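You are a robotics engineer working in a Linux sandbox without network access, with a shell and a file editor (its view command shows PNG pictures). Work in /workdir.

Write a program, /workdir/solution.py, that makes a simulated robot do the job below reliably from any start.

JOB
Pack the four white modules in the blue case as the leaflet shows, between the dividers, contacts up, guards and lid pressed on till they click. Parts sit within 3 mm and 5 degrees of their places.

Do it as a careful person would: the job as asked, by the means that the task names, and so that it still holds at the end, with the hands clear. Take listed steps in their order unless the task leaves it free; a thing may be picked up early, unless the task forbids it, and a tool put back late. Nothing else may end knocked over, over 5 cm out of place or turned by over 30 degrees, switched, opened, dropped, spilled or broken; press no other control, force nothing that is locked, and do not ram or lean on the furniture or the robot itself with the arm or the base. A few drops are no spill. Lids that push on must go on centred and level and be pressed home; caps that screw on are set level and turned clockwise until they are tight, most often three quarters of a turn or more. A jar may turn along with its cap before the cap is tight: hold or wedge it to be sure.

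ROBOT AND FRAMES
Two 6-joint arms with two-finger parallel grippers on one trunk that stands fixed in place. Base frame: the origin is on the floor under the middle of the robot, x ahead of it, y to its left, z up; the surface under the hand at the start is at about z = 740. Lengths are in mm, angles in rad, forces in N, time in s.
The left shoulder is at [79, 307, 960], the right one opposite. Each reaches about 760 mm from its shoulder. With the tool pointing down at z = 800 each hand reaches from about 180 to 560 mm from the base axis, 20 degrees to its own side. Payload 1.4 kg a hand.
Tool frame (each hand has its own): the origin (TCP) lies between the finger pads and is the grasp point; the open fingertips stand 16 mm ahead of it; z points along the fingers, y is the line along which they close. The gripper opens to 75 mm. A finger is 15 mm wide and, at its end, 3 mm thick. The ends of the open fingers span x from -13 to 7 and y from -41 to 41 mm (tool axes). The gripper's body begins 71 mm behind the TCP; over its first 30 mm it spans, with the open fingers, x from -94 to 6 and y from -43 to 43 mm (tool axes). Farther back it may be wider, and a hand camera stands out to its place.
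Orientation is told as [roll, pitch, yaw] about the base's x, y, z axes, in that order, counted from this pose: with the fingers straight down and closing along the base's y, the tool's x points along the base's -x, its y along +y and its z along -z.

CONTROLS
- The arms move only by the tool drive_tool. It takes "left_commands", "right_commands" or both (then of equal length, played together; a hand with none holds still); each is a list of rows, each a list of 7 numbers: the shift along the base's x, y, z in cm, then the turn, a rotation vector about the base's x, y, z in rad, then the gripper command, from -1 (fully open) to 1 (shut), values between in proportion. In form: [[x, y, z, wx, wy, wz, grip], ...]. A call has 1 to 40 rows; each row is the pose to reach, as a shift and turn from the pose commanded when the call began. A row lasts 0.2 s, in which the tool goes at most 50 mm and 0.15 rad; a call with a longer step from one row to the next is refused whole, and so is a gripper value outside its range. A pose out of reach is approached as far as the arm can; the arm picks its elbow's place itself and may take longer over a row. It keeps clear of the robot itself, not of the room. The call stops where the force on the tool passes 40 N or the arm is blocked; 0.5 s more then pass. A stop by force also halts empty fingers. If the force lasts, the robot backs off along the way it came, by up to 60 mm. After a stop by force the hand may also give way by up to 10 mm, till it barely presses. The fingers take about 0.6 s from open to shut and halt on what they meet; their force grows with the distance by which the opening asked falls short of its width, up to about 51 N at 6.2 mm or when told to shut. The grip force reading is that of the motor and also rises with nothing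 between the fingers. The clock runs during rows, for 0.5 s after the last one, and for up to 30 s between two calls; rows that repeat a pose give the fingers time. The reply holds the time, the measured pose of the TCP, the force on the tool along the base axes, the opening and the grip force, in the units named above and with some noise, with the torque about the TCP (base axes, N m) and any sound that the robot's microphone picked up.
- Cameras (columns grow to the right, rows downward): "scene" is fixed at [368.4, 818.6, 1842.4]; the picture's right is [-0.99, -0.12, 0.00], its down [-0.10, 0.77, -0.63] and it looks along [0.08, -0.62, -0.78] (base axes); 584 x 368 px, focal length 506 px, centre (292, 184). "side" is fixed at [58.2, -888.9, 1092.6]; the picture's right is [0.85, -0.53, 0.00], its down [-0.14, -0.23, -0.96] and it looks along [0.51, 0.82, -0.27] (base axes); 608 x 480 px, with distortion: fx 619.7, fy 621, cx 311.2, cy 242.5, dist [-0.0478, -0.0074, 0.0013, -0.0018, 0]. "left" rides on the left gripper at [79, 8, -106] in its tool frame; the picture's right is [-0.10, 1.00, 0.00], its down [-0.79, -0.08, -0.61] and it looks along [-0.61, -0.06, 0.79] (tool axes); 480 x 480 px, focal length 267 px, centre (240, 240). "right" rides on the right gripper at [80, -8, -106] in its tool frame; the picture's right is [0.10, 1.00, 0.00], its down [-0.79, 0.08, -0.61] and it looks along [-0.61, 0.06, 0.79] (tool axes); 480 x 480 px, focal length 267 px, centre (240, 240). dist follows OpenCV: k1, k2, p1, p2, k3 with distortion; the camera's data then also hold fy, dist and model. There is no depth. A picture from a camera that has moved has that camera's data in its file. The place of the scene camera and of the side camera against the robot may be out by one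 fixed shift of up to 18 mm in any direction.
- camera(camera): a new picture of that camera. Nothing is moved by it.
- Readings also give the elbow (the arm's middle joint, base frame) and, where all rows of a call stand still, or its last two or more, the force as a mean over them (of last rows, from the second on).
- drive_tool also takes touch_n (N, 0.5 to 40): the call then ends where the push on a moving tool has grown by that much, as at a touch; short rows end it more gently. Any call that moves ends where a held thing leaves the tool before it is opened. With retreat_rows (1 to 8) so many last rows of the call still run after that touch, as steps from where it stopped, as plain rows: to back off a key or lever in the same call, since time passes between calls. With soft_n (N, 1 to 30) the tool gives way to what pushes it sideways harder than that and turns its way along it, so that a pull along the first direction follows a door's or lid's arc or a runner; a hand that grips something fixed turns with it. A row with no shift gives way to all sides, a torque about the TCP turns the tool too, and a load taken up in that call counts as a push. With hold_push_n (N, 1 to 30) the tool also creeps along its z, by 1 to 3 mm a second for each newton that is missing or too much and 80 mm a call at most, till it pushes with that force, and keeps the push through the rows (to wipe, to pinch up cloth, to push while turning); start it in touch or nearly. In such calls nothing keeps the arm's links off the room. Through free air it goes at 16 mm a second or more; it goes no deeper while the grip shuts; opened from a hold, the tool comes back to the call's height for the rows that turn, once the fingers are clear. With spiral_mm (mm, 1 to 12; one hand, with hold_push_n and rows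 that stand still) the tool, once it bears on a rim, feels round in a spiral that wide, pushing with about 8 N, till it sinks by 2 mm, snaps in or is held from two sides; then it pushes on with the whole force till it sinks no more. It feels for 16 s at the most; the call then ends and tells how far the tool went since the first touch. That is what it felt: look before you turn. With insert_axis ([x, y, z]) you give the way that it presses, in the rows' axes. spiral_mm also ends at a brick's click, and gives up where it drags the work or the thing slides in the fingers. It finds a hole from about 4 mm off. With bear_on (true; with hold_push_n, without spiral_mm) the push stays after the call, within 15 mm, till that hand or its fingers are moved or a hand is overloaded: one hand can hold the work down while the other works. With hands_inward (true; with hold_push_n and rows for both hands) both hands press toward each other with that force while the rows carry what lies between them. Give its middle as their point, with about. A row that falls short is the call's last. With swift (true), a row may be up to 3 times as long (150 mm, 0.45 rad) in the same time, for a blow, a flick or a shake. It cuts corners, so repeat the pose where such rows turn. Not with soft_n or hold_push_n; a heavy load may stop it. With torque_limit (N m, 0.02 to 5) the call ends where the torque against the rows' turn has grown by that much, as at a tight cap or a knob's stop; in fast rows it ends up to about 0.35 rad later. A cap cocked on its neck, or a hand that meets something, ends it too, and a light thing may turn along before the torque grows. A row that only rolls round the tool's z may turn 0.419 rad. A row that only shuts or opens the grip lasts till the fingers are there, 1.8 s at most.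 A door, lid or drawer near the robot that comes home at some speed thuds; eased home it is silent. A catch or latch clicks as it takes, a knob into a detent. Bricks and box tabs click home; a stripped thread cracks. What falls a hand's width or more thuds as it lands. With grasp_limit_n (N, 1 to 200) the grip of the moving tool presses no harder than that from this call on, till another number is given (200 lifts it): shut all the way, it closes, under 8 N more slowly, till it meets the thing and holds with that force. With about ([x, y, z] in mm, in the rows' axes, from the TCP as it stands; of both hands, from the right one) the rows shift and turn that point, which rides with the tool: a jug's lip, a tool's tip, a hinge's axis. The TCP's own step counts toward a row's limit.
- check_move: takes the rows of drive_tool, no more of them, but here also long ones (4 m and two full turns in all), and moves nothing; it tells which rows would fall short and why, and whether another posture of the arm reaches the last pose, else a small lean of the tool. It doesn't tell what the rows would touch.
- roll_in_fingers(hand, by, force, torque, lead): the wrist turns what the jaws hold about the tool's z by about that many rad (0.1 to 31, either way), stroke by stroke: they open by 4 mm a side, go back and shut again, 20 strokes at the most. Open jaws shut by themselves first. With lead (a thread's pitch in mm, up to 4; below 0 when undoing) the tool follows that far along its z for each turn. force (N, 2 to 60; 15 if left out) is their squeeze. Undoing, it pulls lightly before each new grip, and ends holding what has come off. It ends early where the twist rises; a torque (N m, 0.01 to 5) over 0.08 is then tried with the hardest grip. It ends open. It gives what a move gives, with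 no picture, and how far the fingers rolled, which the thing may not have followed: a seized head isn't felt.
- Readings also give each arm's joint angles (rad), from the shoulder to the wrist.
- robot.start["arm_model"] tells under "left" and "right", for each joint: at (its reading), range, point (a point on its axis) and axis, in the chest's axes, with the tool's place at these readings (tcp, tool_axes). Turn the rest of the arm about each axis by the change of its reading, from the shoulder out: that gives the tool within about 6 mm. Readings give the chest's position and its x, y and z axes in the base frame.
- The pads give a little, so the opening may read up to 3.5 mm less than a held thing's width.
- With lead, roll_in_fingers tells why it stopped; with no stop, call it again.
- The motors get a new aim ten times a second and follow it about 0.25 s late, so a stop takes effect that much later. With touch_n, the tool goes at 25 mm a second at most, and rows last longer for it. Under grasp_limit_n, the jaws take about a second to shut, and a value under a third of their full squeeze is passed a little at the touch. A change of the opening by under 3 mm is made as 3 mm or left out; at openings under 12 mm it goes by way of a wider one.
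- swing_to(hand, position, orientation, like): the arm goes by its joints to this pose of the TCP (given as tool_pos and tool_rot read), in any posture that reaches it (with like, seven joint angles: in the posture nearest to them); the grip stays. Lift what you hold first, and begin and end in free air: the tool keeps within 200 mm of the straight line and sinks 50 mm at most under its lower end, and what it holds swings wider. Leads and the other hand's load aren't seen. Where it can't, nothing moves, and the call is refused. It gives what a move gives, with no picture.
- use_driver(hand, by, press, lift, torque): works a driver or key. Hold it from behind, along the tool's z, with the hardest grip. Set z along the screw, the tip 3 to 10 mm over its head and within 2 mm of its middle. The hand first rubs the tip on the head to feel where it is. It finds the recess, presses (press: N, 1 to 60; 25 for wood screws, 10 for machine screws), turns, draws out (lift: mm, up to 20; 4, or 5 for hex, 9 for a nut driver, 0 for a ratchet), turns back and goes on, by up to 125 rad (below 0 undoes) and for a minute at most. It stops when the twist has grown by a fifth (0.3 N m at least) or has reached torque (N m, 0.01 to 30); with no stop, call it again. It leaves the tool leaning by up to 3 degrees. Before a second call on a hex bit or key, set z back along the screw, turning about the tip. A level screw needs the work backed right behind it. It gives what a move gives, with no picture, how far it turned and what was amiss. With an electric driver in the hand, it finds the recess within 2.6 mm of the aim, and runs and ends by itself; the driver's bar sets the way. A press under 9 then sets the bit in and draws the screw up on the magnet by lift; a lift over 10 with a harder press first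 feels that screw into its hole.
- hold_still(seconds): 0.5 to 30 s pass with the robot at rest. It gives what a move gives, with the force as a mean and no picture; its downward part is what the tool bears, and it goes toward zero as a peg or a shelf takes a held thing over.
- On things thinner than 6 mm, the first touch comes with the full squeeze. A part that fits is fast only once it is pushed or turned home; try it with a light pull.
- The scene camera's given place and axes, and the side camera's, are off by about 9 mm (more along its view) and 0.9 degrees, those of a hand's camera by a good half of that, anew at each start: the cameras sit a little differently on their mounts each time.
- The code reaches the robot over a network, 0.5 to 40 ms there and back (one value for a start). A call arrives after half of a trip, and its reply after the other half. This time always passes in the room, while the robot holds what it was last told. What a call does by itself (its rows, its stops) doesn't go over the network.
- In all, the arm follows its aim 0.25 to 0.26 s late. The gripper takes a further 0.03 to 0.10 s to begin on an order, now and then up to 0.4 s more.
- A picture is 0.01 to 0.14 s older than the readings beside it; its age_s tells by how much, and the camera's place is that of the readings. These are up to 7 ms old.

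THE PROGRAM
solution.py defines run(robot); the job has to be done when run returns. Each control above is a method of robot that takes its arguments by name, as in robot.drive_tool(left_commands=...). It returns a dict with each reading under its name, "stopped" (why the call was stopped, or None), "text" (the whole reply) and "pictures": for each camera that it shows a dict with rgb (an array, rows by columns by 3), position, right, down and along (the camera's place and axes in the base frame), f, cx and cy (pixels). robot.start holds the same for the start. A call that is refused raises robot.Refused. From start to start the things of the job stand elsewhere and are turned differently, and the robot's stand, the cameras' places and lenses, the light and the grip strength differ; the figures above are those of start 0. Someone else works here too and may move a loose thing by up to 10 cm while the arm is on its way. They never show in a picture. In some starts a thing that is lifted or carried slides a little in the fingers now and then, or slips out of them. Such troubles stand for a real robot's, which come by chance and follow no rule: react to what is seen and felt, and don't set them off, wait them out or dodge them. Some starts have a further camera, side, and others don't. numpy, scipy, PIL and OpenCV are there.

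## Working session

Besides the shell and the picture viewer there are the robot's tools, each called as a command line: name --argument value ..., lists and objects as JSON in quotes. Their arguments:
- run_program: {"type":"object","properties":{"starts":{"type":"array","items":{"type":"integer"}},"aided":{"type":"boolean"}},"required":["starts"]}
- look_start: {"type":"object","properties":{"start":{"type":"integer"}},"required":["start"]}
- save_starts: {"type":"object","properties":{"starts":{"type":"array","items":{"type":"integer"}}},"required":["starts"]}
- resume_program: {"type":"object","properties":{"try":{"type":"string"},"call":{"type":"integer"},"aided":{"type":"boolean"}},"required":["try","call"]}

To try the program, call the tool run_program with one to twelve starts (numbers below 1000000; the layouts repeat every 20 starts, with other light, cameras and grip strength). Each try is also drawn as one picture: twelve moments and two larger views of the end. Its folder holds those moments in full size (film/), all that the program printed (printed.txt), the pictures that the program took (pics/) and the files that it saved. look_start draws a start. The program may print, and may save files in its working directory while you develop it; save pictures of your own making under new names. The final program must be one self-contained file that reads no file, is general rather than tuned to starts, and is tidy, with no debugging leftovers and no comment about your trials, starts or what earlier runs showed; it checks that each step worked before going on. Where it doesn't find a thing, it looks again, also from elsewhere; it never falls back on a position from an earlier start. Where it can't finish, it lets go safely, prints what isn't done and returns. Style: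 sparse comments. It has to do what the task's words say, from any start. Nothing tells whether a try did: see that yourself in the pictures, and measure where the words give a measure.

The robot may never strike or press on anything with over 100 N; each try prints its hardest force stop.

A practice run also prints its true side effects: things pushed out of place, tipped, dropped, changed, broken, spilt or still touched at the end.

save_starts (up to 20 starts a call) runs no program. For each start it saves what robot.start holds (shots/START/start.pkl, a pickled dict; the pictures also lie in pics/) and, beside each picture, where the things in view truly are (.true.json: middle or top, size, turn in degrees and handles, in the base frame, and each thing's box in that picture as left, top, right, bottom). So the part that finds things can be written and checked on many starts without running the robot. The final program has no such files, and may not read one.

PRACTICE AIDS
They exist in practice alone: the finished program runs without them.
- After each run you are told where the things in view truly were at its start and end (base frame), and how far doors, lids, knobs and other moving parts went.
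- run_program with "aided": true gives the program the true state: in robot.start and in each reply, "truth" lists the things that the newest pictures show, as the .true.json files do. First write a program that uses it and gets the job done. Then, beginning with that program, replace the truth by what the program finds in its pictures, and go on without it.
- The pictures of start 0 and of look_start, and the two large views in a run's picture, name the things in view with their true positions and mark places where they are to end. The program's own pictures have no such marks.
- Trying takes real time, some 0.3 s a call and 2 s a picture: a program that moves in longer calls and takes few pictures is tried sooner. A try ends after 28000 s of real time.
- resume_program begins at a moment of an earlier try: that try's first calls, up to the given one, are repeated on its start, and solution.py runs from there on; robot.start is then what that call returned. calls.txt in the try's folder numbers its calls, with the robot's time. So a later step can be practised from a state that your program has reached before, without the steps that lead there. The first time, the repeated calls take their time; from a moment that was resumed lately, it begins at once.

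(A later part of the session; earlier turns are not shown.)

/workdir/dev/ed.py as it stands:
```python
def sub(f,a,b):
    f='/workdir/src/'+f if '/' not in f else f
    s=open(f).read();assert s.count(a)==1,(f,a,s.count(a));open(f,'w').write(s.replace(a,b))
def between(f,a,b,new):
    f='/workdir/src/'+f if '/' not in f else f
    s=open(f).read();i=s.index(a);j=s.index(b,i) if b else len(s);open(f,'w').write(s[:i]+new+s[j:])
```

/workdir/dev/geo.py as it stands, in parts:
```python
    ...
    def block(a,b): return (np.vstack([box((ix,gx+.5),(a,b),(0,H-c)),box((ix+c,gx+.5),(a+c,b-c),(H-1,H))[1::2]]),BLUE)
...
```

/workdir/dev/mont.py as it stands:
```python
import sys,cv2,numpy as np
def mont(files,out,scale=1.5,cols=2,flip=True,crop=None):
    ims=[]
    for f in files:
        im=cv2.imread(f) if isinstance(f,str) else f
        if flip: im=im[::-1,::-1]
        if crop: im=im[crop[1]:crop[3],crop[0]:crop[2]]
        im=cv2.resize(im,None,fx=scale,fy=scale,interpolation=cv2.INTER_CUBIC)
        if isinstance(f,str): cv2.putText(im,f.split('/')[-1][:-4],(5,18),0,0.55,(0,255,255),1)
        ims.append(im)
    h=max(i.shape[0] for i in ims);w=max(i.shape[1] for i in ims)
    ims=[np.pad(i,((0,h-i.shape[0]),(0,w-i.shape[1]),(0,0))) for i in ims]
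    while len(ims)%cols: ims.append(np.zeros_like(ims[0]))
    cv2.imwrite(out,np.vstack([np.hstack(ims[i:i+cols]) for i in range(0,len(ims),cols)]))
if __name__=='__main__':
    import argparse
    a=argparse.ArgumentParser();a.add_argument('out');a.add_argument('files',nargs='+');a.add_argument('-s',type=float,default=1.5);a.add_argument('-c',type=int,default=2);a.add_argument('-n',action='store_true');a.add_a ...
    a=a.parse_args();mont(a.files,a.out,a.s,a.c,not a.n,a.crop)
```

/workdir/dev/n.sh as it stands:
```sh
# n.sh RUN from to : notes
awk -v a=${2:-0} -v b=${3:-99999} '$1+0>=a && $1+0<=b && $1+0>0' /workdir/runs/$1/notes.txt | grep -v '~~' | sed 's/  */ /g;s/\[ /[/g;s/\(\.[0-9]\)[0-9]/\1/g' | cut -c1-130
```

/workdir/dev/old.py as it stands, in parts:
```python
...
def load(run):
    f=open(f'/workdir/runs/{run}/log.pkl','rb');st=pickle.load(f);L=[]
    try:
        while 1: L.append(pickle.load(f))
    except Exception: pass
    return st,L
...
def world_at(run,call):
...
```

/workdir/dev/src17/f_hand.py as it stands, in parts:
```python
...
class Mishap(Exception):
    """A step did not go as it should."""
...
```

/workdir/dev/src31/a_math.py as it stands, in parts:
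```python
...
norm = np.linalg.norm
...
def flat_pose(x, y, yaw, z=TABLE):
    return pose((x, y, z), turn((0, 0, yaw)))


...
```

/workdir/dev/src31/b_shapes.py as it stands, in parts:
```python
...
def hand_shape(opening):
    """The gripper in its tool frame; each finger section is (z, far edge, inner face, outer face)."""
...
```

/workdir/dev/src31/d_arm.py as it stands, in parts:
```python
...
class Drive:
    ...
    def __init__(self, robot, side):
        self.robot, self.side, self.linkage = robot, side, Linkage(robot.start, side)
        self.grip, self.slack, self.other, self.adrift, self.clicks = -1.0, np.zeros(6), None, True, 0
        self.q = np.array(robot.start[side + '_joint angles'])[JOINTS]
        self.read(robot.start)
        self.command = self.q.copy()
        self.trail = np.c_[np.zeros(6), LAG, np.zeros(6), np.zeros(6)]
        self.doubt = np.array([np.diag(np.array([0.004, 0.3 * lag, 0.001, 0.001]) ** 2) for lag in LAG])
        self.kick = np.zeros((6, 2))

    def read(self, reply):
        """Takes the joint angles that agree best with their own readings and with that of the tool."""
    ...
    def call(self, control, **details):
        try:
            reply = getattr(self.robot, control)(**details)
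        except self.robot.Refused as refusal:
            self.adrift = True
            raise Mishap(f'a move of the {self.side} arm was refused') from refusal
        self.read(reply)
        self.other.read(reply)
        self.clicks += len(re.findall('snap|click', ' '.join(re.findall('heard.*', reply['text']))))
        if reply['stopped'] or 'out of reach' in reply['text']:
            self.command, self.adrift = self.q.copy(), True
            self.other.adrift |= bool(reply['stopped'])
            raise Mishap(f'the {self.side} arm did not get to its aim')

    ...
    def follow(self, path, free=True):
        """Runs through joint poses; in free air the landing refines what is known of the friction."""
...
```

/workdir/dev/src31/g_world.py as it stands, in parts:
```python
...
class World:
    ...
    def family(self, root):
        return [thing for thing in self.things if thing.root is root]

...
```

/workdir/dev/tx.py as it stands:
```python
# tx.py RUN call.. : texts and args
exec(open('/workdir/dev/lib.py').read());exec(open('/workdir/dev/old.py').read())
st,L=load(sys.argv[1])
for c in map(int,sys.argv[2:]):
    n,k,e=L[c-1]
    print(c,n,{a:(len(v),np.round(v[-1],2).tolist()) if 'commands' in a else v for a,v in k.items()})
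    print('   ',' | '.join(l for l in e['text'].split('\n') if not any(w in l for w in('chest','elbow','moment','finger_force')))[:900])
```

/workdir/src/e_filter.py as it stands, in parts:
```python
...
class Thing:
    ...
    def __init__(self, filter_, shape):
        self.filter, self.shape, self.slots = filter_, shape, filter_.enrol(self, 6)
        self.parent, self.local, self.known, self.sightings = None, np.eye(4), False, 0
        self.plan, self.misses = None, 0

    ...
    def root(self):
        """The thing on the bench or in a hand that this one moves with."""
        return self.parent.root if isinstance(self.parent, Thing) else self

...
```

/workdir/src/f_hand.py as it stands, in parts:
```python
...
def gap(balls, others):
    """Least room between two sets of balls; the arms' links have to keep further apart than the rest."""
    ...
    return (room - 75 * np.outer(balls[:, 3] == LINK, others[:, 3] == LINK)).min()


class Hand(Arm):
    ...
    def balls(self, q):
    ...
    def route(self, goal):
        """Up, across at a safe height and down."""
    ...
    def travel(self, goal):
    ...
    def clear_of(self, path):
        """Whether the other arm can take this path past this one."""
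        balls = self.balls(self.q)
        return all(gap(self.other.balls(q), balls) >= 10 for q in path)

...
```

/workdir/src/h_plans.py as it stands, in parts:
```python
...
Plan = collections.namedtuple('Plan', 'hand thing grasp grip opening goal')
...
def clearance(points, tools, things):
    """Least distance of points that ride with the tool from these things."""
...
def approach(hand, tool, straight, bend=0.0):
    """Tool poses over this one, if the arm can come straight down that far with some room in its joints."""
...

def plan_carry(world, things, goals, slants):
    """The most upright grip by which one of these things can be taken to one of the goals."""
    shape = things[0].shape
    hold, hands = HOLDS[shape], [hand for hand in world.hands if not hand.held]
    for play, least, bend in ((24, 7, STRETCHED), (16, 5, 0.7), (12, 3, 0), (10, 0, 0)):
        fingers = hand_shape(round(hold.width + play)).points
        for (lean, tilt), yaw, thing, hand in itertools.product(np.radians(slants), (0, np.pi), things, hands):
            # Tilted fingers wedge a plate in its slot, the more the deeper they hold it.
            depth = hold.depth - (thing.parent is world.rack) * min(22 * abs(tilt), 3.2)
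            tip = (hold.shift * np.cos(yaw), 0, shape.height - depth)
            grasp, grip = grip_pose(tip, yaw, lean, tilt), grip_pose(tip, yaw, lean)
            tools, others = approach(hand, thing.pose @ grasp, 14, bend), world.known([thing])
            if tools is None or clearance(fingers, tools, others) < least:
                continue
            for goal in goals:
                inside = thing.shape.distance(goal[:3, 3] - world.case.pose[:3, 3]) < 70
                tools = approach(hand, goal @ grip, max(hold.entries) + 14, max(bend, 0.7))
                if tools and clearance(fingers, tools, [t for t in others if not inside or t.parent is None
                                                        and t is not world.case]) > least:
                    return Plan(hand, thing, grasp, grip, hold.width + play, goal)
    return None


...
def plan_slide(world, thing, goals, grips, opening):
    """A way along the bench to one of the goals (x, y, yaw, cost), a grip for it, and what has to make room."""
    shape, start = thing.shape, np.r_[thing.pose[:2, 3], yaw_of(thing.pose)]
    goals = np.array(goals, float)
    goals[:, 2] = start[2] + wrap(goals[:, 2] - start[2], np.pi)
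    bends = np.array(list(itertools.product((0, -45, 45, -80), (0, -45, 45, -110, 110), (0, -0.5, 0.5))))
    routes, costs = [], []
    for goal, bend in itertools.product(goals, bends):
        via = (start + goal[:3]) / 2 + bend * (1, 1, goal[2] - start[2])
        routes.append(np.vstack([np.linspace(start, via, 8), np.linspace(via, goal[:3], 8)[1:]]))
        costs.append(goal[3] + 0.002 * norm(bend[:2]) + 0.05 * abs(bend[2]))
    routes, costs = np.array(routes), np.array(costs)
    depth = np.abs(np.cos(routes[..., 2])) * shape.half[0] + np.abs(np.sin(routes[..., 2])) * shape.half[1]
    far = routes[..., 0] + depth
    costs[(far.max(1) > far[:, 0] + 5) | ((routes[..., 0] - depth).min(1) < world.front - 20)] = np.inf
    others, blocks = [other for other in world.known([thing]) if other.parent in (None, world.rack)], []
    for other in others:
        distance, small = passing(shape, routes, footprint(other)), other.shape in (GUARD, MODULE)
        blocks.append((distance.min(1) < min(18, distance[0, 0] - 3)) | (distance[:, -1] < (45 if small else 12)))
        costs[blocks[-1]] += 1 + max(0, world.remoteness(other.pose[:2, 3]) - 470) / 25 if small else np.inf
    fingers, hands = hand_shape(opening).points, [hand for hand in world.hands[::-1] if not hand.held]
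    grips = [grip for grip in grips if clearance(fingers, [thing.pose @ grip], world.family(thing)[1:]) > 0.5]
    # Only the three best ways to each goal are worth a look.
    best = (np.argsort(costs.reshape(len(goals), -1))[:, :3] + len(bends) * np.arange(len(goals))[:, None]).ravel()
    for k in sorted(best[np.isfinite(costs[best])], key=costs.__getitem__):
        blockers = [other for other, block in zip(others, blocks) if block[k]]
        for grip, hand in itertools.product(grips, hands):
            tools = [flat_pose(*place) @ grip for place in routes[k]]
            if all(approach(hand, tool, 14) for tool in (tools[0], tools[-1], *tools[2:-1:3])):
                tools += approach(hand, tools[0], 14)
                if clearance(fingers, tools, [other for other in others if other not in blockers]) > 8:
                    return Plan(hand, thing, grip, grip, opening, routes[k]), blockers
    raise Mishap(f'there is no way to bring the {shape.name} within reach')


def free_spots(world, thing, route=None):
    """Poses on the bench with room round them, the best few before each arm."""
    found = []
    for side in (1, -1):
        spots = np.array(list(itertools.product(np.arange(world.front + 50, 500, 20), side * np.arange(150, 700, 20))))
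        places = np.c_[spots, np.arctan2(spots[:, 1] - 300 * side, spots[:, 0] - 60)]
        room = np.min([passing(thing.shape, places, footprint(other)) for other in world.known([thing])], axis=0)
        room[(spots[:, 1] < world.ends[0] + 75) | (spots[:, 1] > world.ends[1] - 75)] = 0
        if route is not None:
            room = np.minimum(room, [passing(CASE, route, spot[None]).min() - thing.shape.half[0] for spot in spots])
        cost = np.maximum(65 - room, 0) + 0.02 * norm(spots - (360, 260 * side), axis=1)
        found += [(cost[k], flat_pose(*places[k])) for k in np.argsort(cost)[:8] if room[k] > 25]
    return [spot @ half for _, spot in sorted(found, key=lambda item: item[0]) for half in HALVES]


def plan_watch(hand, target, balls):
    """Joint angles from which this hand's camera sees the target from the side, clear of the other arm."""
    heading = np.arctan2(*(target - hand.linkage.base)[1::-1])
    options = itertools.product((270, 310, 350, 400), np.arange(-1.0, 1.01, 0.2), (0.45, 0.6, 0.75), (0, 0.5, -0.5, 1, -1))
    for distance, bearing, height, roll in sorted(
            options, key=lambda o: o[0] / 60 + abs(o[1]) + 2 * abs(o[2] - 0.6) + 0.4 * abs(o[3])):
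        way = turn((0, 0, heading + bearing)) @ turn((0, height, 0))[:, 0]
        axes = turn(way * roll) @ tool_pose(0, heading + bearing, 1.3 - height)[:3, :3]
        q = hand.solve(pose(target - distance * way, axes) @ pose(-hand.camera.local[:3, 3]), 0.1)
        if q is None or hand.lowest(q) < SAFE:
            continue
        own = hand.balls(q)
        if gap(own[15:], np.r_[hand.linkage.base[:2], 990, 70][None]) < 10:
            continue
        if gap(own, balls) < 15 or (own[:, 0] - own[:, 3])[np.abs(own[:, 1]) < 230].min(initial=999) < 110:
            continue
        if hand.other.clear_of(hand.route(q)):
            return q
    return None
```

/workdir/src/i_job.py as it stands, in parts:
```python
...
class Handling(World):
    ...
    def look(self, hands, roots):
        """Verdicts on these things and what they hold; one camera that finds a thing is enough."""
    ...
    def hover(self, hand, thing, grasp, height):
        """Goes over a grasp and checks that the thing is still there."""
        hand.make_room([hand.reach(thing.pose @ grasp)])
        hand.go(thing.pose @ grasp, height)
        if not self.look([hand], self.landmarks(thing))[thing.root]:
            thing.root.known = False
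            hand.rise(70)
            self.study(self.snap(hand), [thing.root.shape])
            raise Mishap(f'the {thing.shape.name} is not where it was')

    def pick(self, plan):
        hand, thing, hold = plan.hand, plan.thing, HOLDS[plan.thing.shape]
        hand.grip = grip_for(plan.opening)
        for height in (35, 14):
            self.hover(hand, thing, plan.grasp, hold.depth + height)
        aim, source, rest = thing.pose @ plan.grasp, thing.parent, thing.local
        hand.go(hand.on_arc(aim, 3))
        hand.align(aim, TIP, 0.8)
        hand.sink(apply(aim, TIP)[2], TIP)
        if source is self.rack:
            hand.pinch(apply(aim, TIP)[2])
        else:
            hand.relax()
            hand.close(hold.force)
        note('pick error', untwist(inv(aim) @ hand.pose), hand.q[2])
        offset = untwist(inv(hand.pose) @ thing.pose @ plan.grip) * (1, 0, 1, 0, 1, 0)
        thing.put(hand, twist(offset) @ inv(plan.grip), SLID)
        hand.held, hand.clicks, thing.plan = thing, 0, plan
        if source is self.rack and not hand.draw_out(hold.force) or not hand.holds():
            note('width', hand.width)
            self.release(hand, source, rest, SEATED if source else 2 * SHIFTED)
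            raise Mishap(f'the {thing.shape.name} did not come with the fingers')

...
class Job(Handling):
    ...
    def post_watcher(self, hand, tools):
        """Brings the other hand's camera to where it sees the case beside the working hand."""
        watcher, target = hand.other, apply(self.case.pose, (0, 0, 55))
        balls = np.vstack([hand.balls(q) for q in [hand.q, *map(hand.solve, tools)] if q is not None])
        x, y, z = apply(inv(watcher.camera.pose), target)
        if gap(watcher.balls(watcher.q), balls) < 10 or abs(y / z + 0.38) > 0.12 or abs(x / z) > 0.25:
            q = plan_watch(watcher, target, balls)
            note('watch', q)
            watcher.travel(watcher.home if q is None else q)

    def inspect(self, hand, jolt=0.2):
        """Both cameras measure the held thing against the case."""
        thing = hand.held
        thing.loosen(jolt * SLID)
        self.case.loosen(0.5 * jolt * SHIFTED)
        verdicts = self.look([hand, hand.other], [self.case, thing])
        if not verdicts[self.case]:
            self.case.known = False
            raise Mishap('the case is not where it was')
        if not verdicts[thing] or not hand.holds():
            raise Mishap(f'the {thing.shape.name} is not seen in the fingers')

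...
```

```bash
cd /workdir && python3 - <<'E'
import cv2,numpy as np
a=cv2.imread('runs/032_start190/film/07_205s.png');print(a.shape)
cv2.imwrite('view/a.png',cv2.resize(a,None,fx=1100/a.shape[1],fy=1100/a.shape[1]))
exec(open('/workdir/dev/lib.py').read());exec(open('/workdir/dev/old.py').read())
st,L=load('032_start190')
print(st['arm_model']['right']['range'])
n,k,e=L[120];print(np.round(k['right_commands'],2)[-8:])
E
sed -n 109,125p runs/032_start190/calls.txt
```

```text
(400, 640, 3)
[[-2.58309, 3.01942], [-1.53589, 2.05949], [0.0, 0.0], [0.03491, 3.05433], [-1.53589, 1.53589], [0.03491, 3.10669], [-2.05949, 2.05949]]
[[ 18.1   6.1 -15.5  -0.3   0.1   1.4   0.3]
 [ 18.8   6.4 -16.9  -0.3   0.1   1.4   0.3]
 [ 19.2   6.6 -18.   -0.3   0.1   1.5   0.3]
 [ 19.5   6.7 -18.7  -0.3   0.1   1.5   0.3]
 [ 19.6   6.8 -18.7  -0.3   0.1   1.5   0.3]
 [ 19.4   6.7 -19.7  -0.3   0.1   1.6   0.3]
 [ 19.3   6.6 -20.4  -0.3   0.1   1.6   0.3]
 [ 19.3   6.6 -20.4  -0.3   0.1   1.6   0.3]]
109 198.4 s drive_tool
110 198.5 s camera
111 205.0 s drive_tool
112 205.0 s camera
113 208.4 s drive_tool
114 208.4 s camera
115 216.6 s drive_tool
116 222.4 s drive_tool
117 225.7 s drive_tool
118 225.7 s camera
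119 230.3 s drive_tool
120 230.3 s camera
121 236.8 s drive_tool
122 236.8 s camera
123 240.3 s drive_tool
124 240.3 s camera
125 245.5 s drive_tool
```

View /workdir/view/a.png

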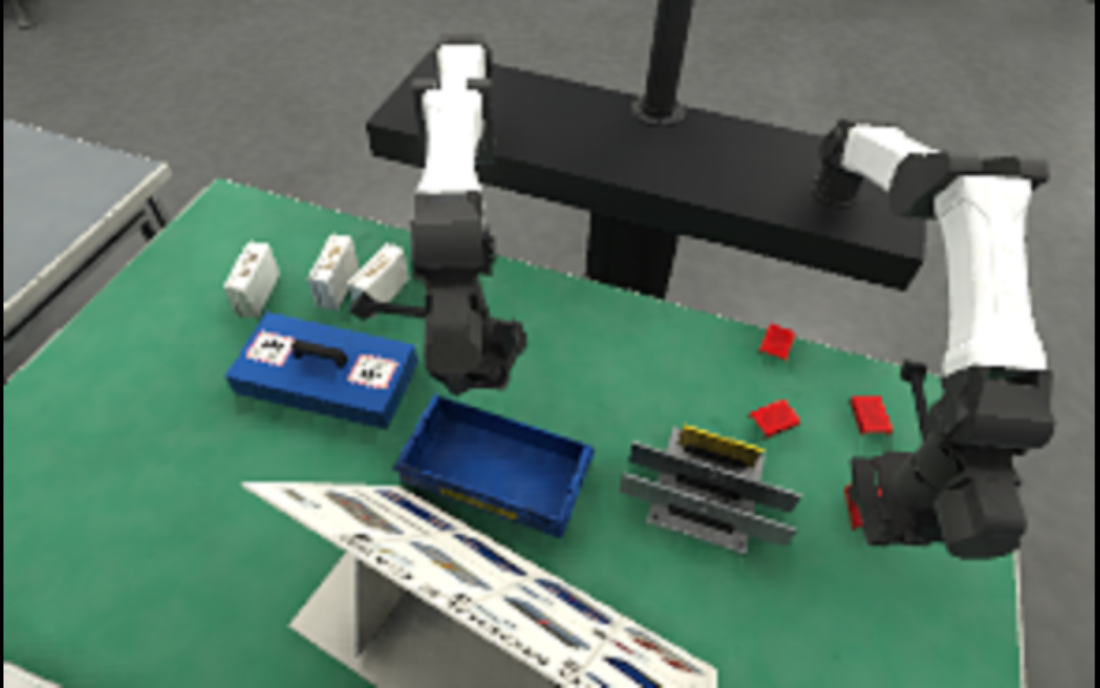

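```bash
cd /workdir && sh dev/n.sh 032_start194 605 690 | cut -c1-150; grep -m1 "out of reach" runs/032_start194/notes.txt; python3 dev/tx.py 032_start194 625 | cut -c1-1200; sh dev/n.sh 032_start189 700 750; sh dev/n.sh 032_start185 120 175; grep -h RAKE runs/03[12]*/notes.txt | sed 's/  */ /g' | cut -c1-150
```

```text
615 pick error [0.5 0.0 0.9 -0. 0. 0. ] 1.3
617 watch [0.0 0.4 1.4 1.3 0.7 -0.5]
620 hover [-0.9 -2.9 29.6 -14.4 9.3 -3.6]
624 miss 624 r gu16/30 
624 near [2.6 2.1 18.3 8.3 -11.4 -2.7]
625 TEXT left hand out of reach, approached as far as the arm can: row 2 (row 2: the arm would meet the other arm; short by 5.0 mm
625 MISHAP the left arm did not get to its aim
630 hover [0.8 0.5 33.2 0.1 -1.4 -1.1]
631 TEXT left hand out of reach, approached as far as the arm can: row 2 (row 2: the arm would meet the other arm; short by 4.0 mm
631 MISHAP the left arm did not get to its aim
635 watch [0.0 0.4 1.5 1.3 0.7 -0.5]
638 hover [0.2 -0.2 32.5 -3.3 -1.1 5.2]
639 TEXT left hand out of reach, approached as far as the arm can: row 2 (row 2: the arm would meet the other arm; short by 3.0 mm
639 MISHAP the left arm did not get to its aim
653 PACK guard left [350.0 328.6 740.0] [0. 0. 0.]
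664 pick error [-1.7 0.0 -1.7 0. -0. -0. ] 2.0
665 watch [0.0 0.4 1.4 1.3 0.7 -0.5]
668 hover [0.6 0.7 31.9 -4.3 2.2 4.1]
671 near [2.5 2.0 18.6 10.7 -12.9 2.3]
676 aligned [3.3 2.2 19.8 14.2 -19.2 2.3 ] [0.8 -0. ]
684 in True [0.3 -0.7 8.5 -3.2 -1.5 0.1]
689 down 0.8 [0.8 -0.8 1.1 -0.9 -6.2 0.0]
690 push 5 [0.9 -0.8 1.4 -0.4 -6.7 -0.1]
625 TEXT left hand out of reach, approached as far as the arm can: row 2 (row 2: the arm would meet the other arm; short by 5.0 mm and 0.017 rad)
625 drive_tool {'left_commands': (3, [-0.21, 0.22, -1.0, 0.02, 0.01, -0.0, 1.0])}
    time_s: 913.6 | left_tool_pos: [332.8, -11.9, 832.6] | left_tool_rot: [-0.009, -0.04, -1.787] | left_force: [-0.6, 1.0, 0.4] | left_gripper_width: 37.8 | left_joint angles: [0.918, 0.742, 0.0, 1.393, 0.988, 1.534, -0.867] | left hand out of reach, approached as far as the arm can: row 2 (row 2: the arm would meet the other arm; short by 5.0 mm and 0.017 rad) | right_tool_pos: [380.5, -169.2, 972.0] | right_tool_rot: [0.801, -0.299, 0.407] | right_force: [-2.9, -0.2, -0.9] | right_gripper_width: 48.6 | right_joint angles: [0.065, 0.435, 0.0, 1.497, 1.283, 0.73, -0.501] | left joints allow a turn about the tool's z of: [1.047, 0.0]
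702 down 0.6 [-0.6 0.5 0.3 -4.2 5.9 1.7]
703 push 5 [-0.7 0.5 1.2 -4.1 6.2 1.7]
704 push 10 [-1.0 0.7 0.7 -3.4 7.3 1.7]
705 TEXT heard: snap
705 push 15 [-0.8 1.0 -1.2 -2.6 4.7 1.8]
705 pushed 1 [-0.8 1.0 -1.2 -2.6 4.7 1.8]
710 seated True [-0. -0.0 1.3 2.0 -0.4 -0.2]
710 RAKE [[621.9 -545.8 1.1] [546.2 -500.5 1.1] [470.5 -455.2 1.1]] [-0.5 -0.5 -1.5 ]
712 MISHAP the right arm cannot reach its aim
712 RAKE [[630.7 -550.1 1.1] [541.2 -523.8 1.1] [451.8 -497.5 1.1]] [-0.6 -0.6 -1.4]
725 PACK lid right [462.6 -500.5 740.0] [0. 0. 0.]
736 pick error [0.2 -0.0 1.0 -0. -0.0 -0. ] 1.3
739 hover [1.3 3.4 47.1 16.7 -3.1 1.7]
745 near [3.4 -1.2 41.2 -10.8 -27.6 4.1]
750 aligned [0.3 0.0 35.0 -5.0 -12.3 4.4] [0. 0.2]
146 width 2.7
149 MISHAP the long divider did not come with the fingers
149 PACK long divider left [642.5 125.9 748.4] [0.3 -0.2 -0.0]
164 pick error [-0.3 0.9 -0.6 -0. 0. 0. ] 1.0
173 watch [0.1 -0.3 2.5 0.2 0.9 -0.1 ]
700 RAKE [[ 592.92 -437.49 1.42] [ 541.02 -417.11 1.42] [ 489.12 -396.72 1.42]] [-0.35 -0.35 -1.54]
633 RAKE [[ 622.17 -336.3 1.52] [ 562.25 -320.77 1.52] [ 502.33 -305.24 1.52]] [-0.35 -0.35 -1.54]
652 RAKE [[ 616.58 -274.12 1.58] [ 556.58 -262.1 1.58] [ 496.58 -250.09 1.58]] [-0.35 -0.35 -1.54]
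679 RAKE [[ 602.02 -399.16 1.55] [ 542.03 -410.28 1.55] [ 482.05 -421.4 1.55]] [-0.35 -0.35 -1.54]
616 RAKE [[ 619.62 -462.49 1.1 ] [ 552.63 -441.26 1.1 ] [ 485.64 -420.04 1.1 ]] [-0.47 -0.47 -1.52]
710 RAKE [[ 621.98 -545.89 1.16] [ 546.29 -500.58 1.16] [ 470.59 -455.28 1.16]] [-0.55 -0.55 -1.5 ]
712 RAKE [[ 630.74 -550.14 1.16] [ 541.29 -523.84 1.16] [ 451.85 -497.53 1.16]] [-0.63 -0.63 -1.48]
725 RAKE [[ 632.02 -561.48 1.25] [ 546.58 -520.71 1.25] [ 461.13 -479.93 1.25]] [-0.63 -0.63 -1.48]
670 RAKE [[ 612.09 -395.39 1.54] [ 552.11 -393.75 1.54] [ 492.14 -392.12 1.54]] [-0.35 -0.35 -1.54]
792 RAKE [[ 623.87 -376.56 1.26] [ 559.65 -368.29 1.26] [ 495.42 -360.03 1.26]] [-0.47 -0.47 -1.52]
672 RAKE [[ 572.49 -582.4 -1.52] [ 467.6 -599.73 -1.52] [ 362.71 -617.07 -1.52]] [ 0.47 -0.47 1.52]
628 RAKE [[ 604.63 -420.06 1.41] [ 545.38 -410.61 1.41] [ 486.13 -401.16 1.41]] [-0.35 -0.35 -1.54]
607 RAKE [[ 610.19 -357.14 1.43] [ 550.82 -360.98 1.43] [ 491.45 -364.82 1.43]] [-0.35 -0.35 -1.54]
662 RAKE [[ 666.19 -398.61 -1.42] [ 577.26 -399.94 -1.42] [ 488.33 -401.28 -1.42]] [ 0.55 -0.55 1.5 ]
```

```bash
cd /workdir && python3 - <<'E'
exec(open('/workdir/dev/lib.py').read());exec(open('/workdir/dev/old.py').read())
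def note(*a): pass
J,v=world_at('032_start194',624)
J.left.q=np.array([0.918, 0.742,1.393, 0.988, 1.534, -0.867]);J.right.q=np.array([0.065, 0.435, 1.497, 1.283, 0.73, -0.501])
a,b=J.left.balls(J.left.q),J.right.balls(J.right.q)
room=norm(a[:,None,:3]-b[:,:3],axis=2)-a[:,None,3]-b[:,3]
print(gap(a,b))
for k in np.argsort(room.ravel())[:8]:
    i,j=np.unravel_index(k,room.shape);print(i,j,room[i,j].round(),a[i],b[j])
E
grep -c "other arm" runs/0[2-3]*/notes.txt | grep -v ":0"
```

```text
25.947138705955638
15 19 26.0 [319.  -56.5 922.9  75. ] [ 378.5 -177.3  970.9   42. ]
16 19 36.0 [318.  -59.5 984.9  55. ] [ 378.5 -177.3  970.9   42. ]
15 18 47.0 [319.  -56.5 922.9  75. ] [ 395.5 -197.2  998.6   55. ]
14 19 47.0 [ 318.6  -55.4 1001.2   50. ] [ 378.5 -177.3  970.9   42. ]
16 18 49.0 [318.  -59.5 984.9  55. ] [ 395.5 -197.2  998.6   55. ]
13 19 53.0 [ 318.4  -55.1 1019.7   50. ] [ 378.5 -177.3  970.9   42. ]
14 18 56.0 [ 318.6  -55.4 1001.2   50. ] [ 395.5 -197.2  998.6   55. ]
15 20 58.0 [319.  -56.5 922.9  75. ] [ 378.5 -177.3  970.9   10. ]
runs/032_start194/notes.txt:3
```

```bash
cd /workdir && python3 - <<'E'
exec(open('dev/ed.py').read())
# berth
sub('d_arm.py',"        if reply['stopped'] or 'out of reach' in reply['text']:","""        if 'meet the other arm' in reply['text']:
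            self.berth = self.other.berth = min(self.berth + 20, 50)
        if reply['stopped'] or 'out of reach' in reply['text']:""")
sub('d_arm.py',"        self.grip, self.slack, self.other, self.adrift, self.clicks = -1.0, np.zeros(6), None, True, 0\n","        self.grip, self.slack, self.adrift, self.clicks = -1.0, np.zeros(6), True, 0\n        self.other, self.berth = None, 10\n")
sub('f_hand.py',"gap(self.other.balls(q), balls) >= 10 for","gap(self.other.balls(q), balls) >= self.berth for")
sub('h_plans.py',"if gap(own, balls) < 15 or","if gap(own, balls) < hand.berth + 5 or")
between('i_job.py',"        if gap(watcher.balls(watcher.q), balls) < 10","    def inspect",'''        if gap(watcher.balls(watcher.q), balls) >= hand.berth and abs(y / z + 0.38) < 0.12 and abs(x / z) < 0.25:
            return
        for _ in range(2):
            q = plan_watch(watcher, target, balls)
            note('watch', q)
            if q is not None:
                return watcher.travel(q)
            watcher.follow(watcher.route(watcher.home))

''')
# grips that failed twice are passed over
sub('e_filter.py',"self.plan, self.misses = None, 0","self.plan, self.misses, self.slips = None, 0, []")
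sub('h_plans.py','''def plan_carry(''','''def spent(hand, thing, grasp):
    """Whether much the same grasp has failed twice."""
    return sum(who is hand and np.allclose(grasp[:3, :3], axes, atol=0.1) for who, axes in thing.failures) > 1


def plan_carry(''')
sub('e_filter.py',"self.plan, self.misses, self.slips","self.plan, self.misses, self.failures")
sub('h_plans.py',"if tools is None or clearance(fingers, tools, others) < least:","if tools is None or spent(hand, thing, grasp) or clearance(fingers, tools, others) < least:")
sub('i_job.py',"            thing.root.known = False\n","            thing.root.known = False\n            thing.failures.append((hand, grasp[:3, :3]))\n")
sub('i_job.py',"            note('width', hand.width)\n","            note('width', hand.width)\n            thing.failures.append((hand, plan.grasp[:3, :3]))\n")
between('h_plans.py',"    fingers, hands = hand_shape(opening)","def free_spots",'''    # Only the three best ways to each goal are worth a look.
    best = (np.argsort(costs.reshape(len(goals), -1))[:, :3] + len(bends) * np.arange(len(goals))[:, None]).ravel()
    fingers = hand_shape(opening).points
    holds = [(grip, hand) for grip in grips if clearance(fingers, [thing.pose @ grip], world.family(thing)[1:]) > 0.5
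             for hand in world.hands[::-1] if not hand.held and not spent(hand, thing, grip)]
    for bend in (0.8, 0.65, 0):
        within = [(grip, hand) for grip, hand in holds if approach(hand, thing.pose @ grip, 14, bend)]
        for k in sorted(best[np.isfinite(costs[best])], key=costs.__getitem__):
            blockers = [other for other, block in zip(others, blocks) if block[k]]
            for grip, hand in within:
                tools = [flat_pose(*place) @ grip for place in routes[k]]
                if all(approach(hand, tool, 14, bend) for tool in (tools[-1], *tools[2:-1:3])):
                    tools += approach(hand, thing.pose @ grip, 14)
                    if clearance(fingers, tools, [other for other in others if other not in blockers]) > 8:
                        return Plan(hand, thing, grip, grip, opening, routes[k]), blockers
    raise Mishap(f'there is no way to bring the {shape.name} within reach')


''')
sub('h_plans.py',"    bends = np.array(list(itertools.product((0, -45","    swerves = np.array(list(itertools.product((0, -45")
sub('h_plans.py',"for goal, bend in itertools.product(goals, bends):","for goal, swerve in itertools.product(goals, swerves):")
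sub('h_plans.py',"/ 2 + bend * (1, 1,","/ 2 + swerve * (1, 1,")
sub('h_plans.py',"0.002 * norm(bend[:2]) + 0.05 * abs(bend[2])","0.002 * norm(swerve[:2]) + 0.05 * abs(swerve[2])")
sub('h_plans.py',"len(bends) * np","len(swerves) * np")
E
(timeout 550 python3 dev/fake.py -r -v 160 161 162 163 164 165 166 167 168 169 > /tmp/f1.txt 2>&1 &) ; timeout 550 python3 dev/fake.py -r -v 170 171 172 173 174 175 176 177 178 179 > /tmp/f2.txt 2>&1; sleep 15; cat /tmp/f1.txt /tmp/f2.txt | grep -E "RAKE|^1" | sed -E 's/RAKE \[\[([^]]*)\].*\]\] /RAKE \1 /' | paste -sd' ' | sed 's/ *RAKE/\nRAKE/g' | cut -c1-170
```

```text
RAKE 593.48, -433.92, -1.7 [0.47, -0.47, 1.52] 160 ok gap 15 aside 1 drag 2 blind 0 7s lL0/18 lL0/8 mR16/0 gL8/0 gL16/0
RAKE 628.39, -352.27, -1.58 [0.47, -0.47, 1.52] 161 ok gap 15 aside 2 drag 2 blind 0 7s lL0/20 lL0/10 mR16/0 gL16/0
RAKE 634.0, -329.6, -1.58 [0.47, -0.47, 1.52] 162 ok gap 14 aside 2 drag 2 blind 0 6s gL8/0 lL0/18 lL0/8 mR16/0 gL16/0
RAKE 576.65, -459.13, -1.84 [0.35, -0.35, 1.54] 163 ok gap 15 aside 3 drag 2 blind 0 8s lL8/8 mR8/0 gL8/0
RAKE 610.57, -293.93, -1.56 [0.47, -0.47, 1.52] 164 ok gap 11 aside 1 drag 2 blind 0 6s lL0/22 lL0/12 cL0/2 mR16/0 mR16/0 gL16/0
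RAKE 616.19, -386.31, -1.63 [0.47, -0.47, 1.52] 165 ok gap 17 aside 2 drag 2 blind 0 6s lL0/22 lL16/13 cL8/6 mR8/0 mR16/0 gL8/0 gL16/0 gL24/0
RAKE 614.88, -448.99, -2.02 [0.47, -0.47, 1.52] 166 ok gap 15 aside 2 drag 2 blind 0 7s mR8/0 gR8/0
RAKE 592.82, -448.01, -1.58 [0.47, -0.47, 1.52] 167 ok gap 15 aside 3 drag 2 blind 0 9s lL0/10 gL8/0
RAKE 602.14, -376.49, -1.61 [0.35, -0.35, 1.54] 168 ok gap 15 aside 2 drag 2 blind 0 6s lL0/18 lL0/8 mR8/0
RAKE 677.96, -492.39, -1.89 [0.78, -0.78, 1.43] 169 ok gap 14 aside 2 drag 2 blind 0 7s lL8/14 lL16/10 cL8/4 mR8/0 mR16/0 gR8/0 170 ok gap 15 aside 2 drag 1 blind 0 7s lL
RAKE 624.6, -573.78, -1.93 [0.7, -0.7, 1.45] 171 ok gap 18 aside 5 drag 2 blind 0 10s gR16/0 lR16/12 lR8/8 cR0/2 gR16/0
RAKE 609.4, -388.03, -1.57 [0.47, -0.47, 1.52] 172 ok gap 14 aside 2 drag 2 blind 0 6s lL0/18 lL8/6 mR16/0 gL16/0
RAKE 597.3, -328.65, -1.6 [0.35, -0.35, 1.54] 173 ok gap 12 aside 2 drag 2 blind 0 7s lL0/8 mR8/0 gL8/0
RAKE 631.41, -369.83, -1.87 [0.47, -0.47, 1.52] 174 ok gap 15 aside 3 drag 2 blind 0 8s lL0/20 lL8/10 cL0/2 mR16/0 gL16/0 gL16/0
RAKE 579.77, -576.26, -1.53 [0.55, -0.55, 1.5] 175 ok gap 16 aside 4 drag 2 blind 0 9s lR16/13 lR8/8 cR0/4 mR16/0
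RAKE 693.65, -376.01, -1.67 [0.7, -0.7, 1.45] 176 ok gap 14 aside 2 drag 2 blind 0 7s lL0/20 lL0/10 mR16/0 gL16/0
RAKE 617.15, -436.21, -1.74 [0.47, -0.47, 1.52] 177 ok gap 14 aside 2 drag 2 blind 0 8s lL0/14 lL0/4 mR8/0 gL16/0
RAKE 618.67, -345.18, -1.72 [0.47, -0.47, 1.52] 178 ok gap 14 aside 3 drag 2 blind 0 7s lL0/18 lL0/8 mR16/0
RAKE 669.45, -391.53, -1.42 [0.63, -0.63, 1.48] 179 ok gap 15 aside 2 drag 2 blind 0 7s lL0/22 lL8/10 cL0/2 mR16/0 mR16/0 gL16/0
```

```bash
cd /workdir && ls src dev && wc -l src/*.py && cat dev/build.py
```

```text
dev:
an1.py
an2.py
an3.py
base0.py
base1.py
bl.py
build.py
cal_case.pkl
cal_guard.pkl
cal_lid.pkl
cal_module.pkl
cal_rack.pkl
calib.py
cmd.py
data.py
dr.sh
ed.py
fake.py
final_a.py
fr.py
geo.py
gf.py
jl.py
kd.pkl
kin.py
lay.py
layouts.py
lib.py
mont.py
n.sh
old.py
plot.py
rec.py
replay.py
s.sh
sh.py
shapes0.py
src17
src19
src31
st.py
t1.py
t10.py
t11.py
t12.py
t13.py
t14.py
t15.py
t2.py
t3.py
t4.py
t5.py
t6.py
t7.py
t8.py
t9.py
tip.py
tip2.py
tx.py
vis0.py
x1.py
x2.py
x3.py
x4.py
zoom.py

src:
a_math.py
b_shapes.py
c_vision.py
d_arm.py
e_filter.py
f_hand.py
g_world.py
h_plans.py
i_job.py
   75 src/a_math.py
   98 src/b_shapes.py
  260 src/c_vision.py
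  178 src/d_arm.py
  148 src/e_filter.py
  239 src/f_hand.py
  134 src/g_world.py
  148 src/h_plans.py
  448 src/i_job.py
 1728 total
import sys,glob
parts=[open(f).read().strip('\n') for f in sorted(glob.glob('/workdir/src/*.py'))]
if len(sys.argv)>1: parts+=[open(f'/workdir/dev/{n}').read() for n in sys.argv[1].split(',')]
else: parts=['\n'.join(l for l in p.split('\n') if not l.strip().startswith('note(')) for p in parts]
open('/workdir/solution.py','w').write('\n\n\n'.join(parts).rstrip('\n')+'\n')
```

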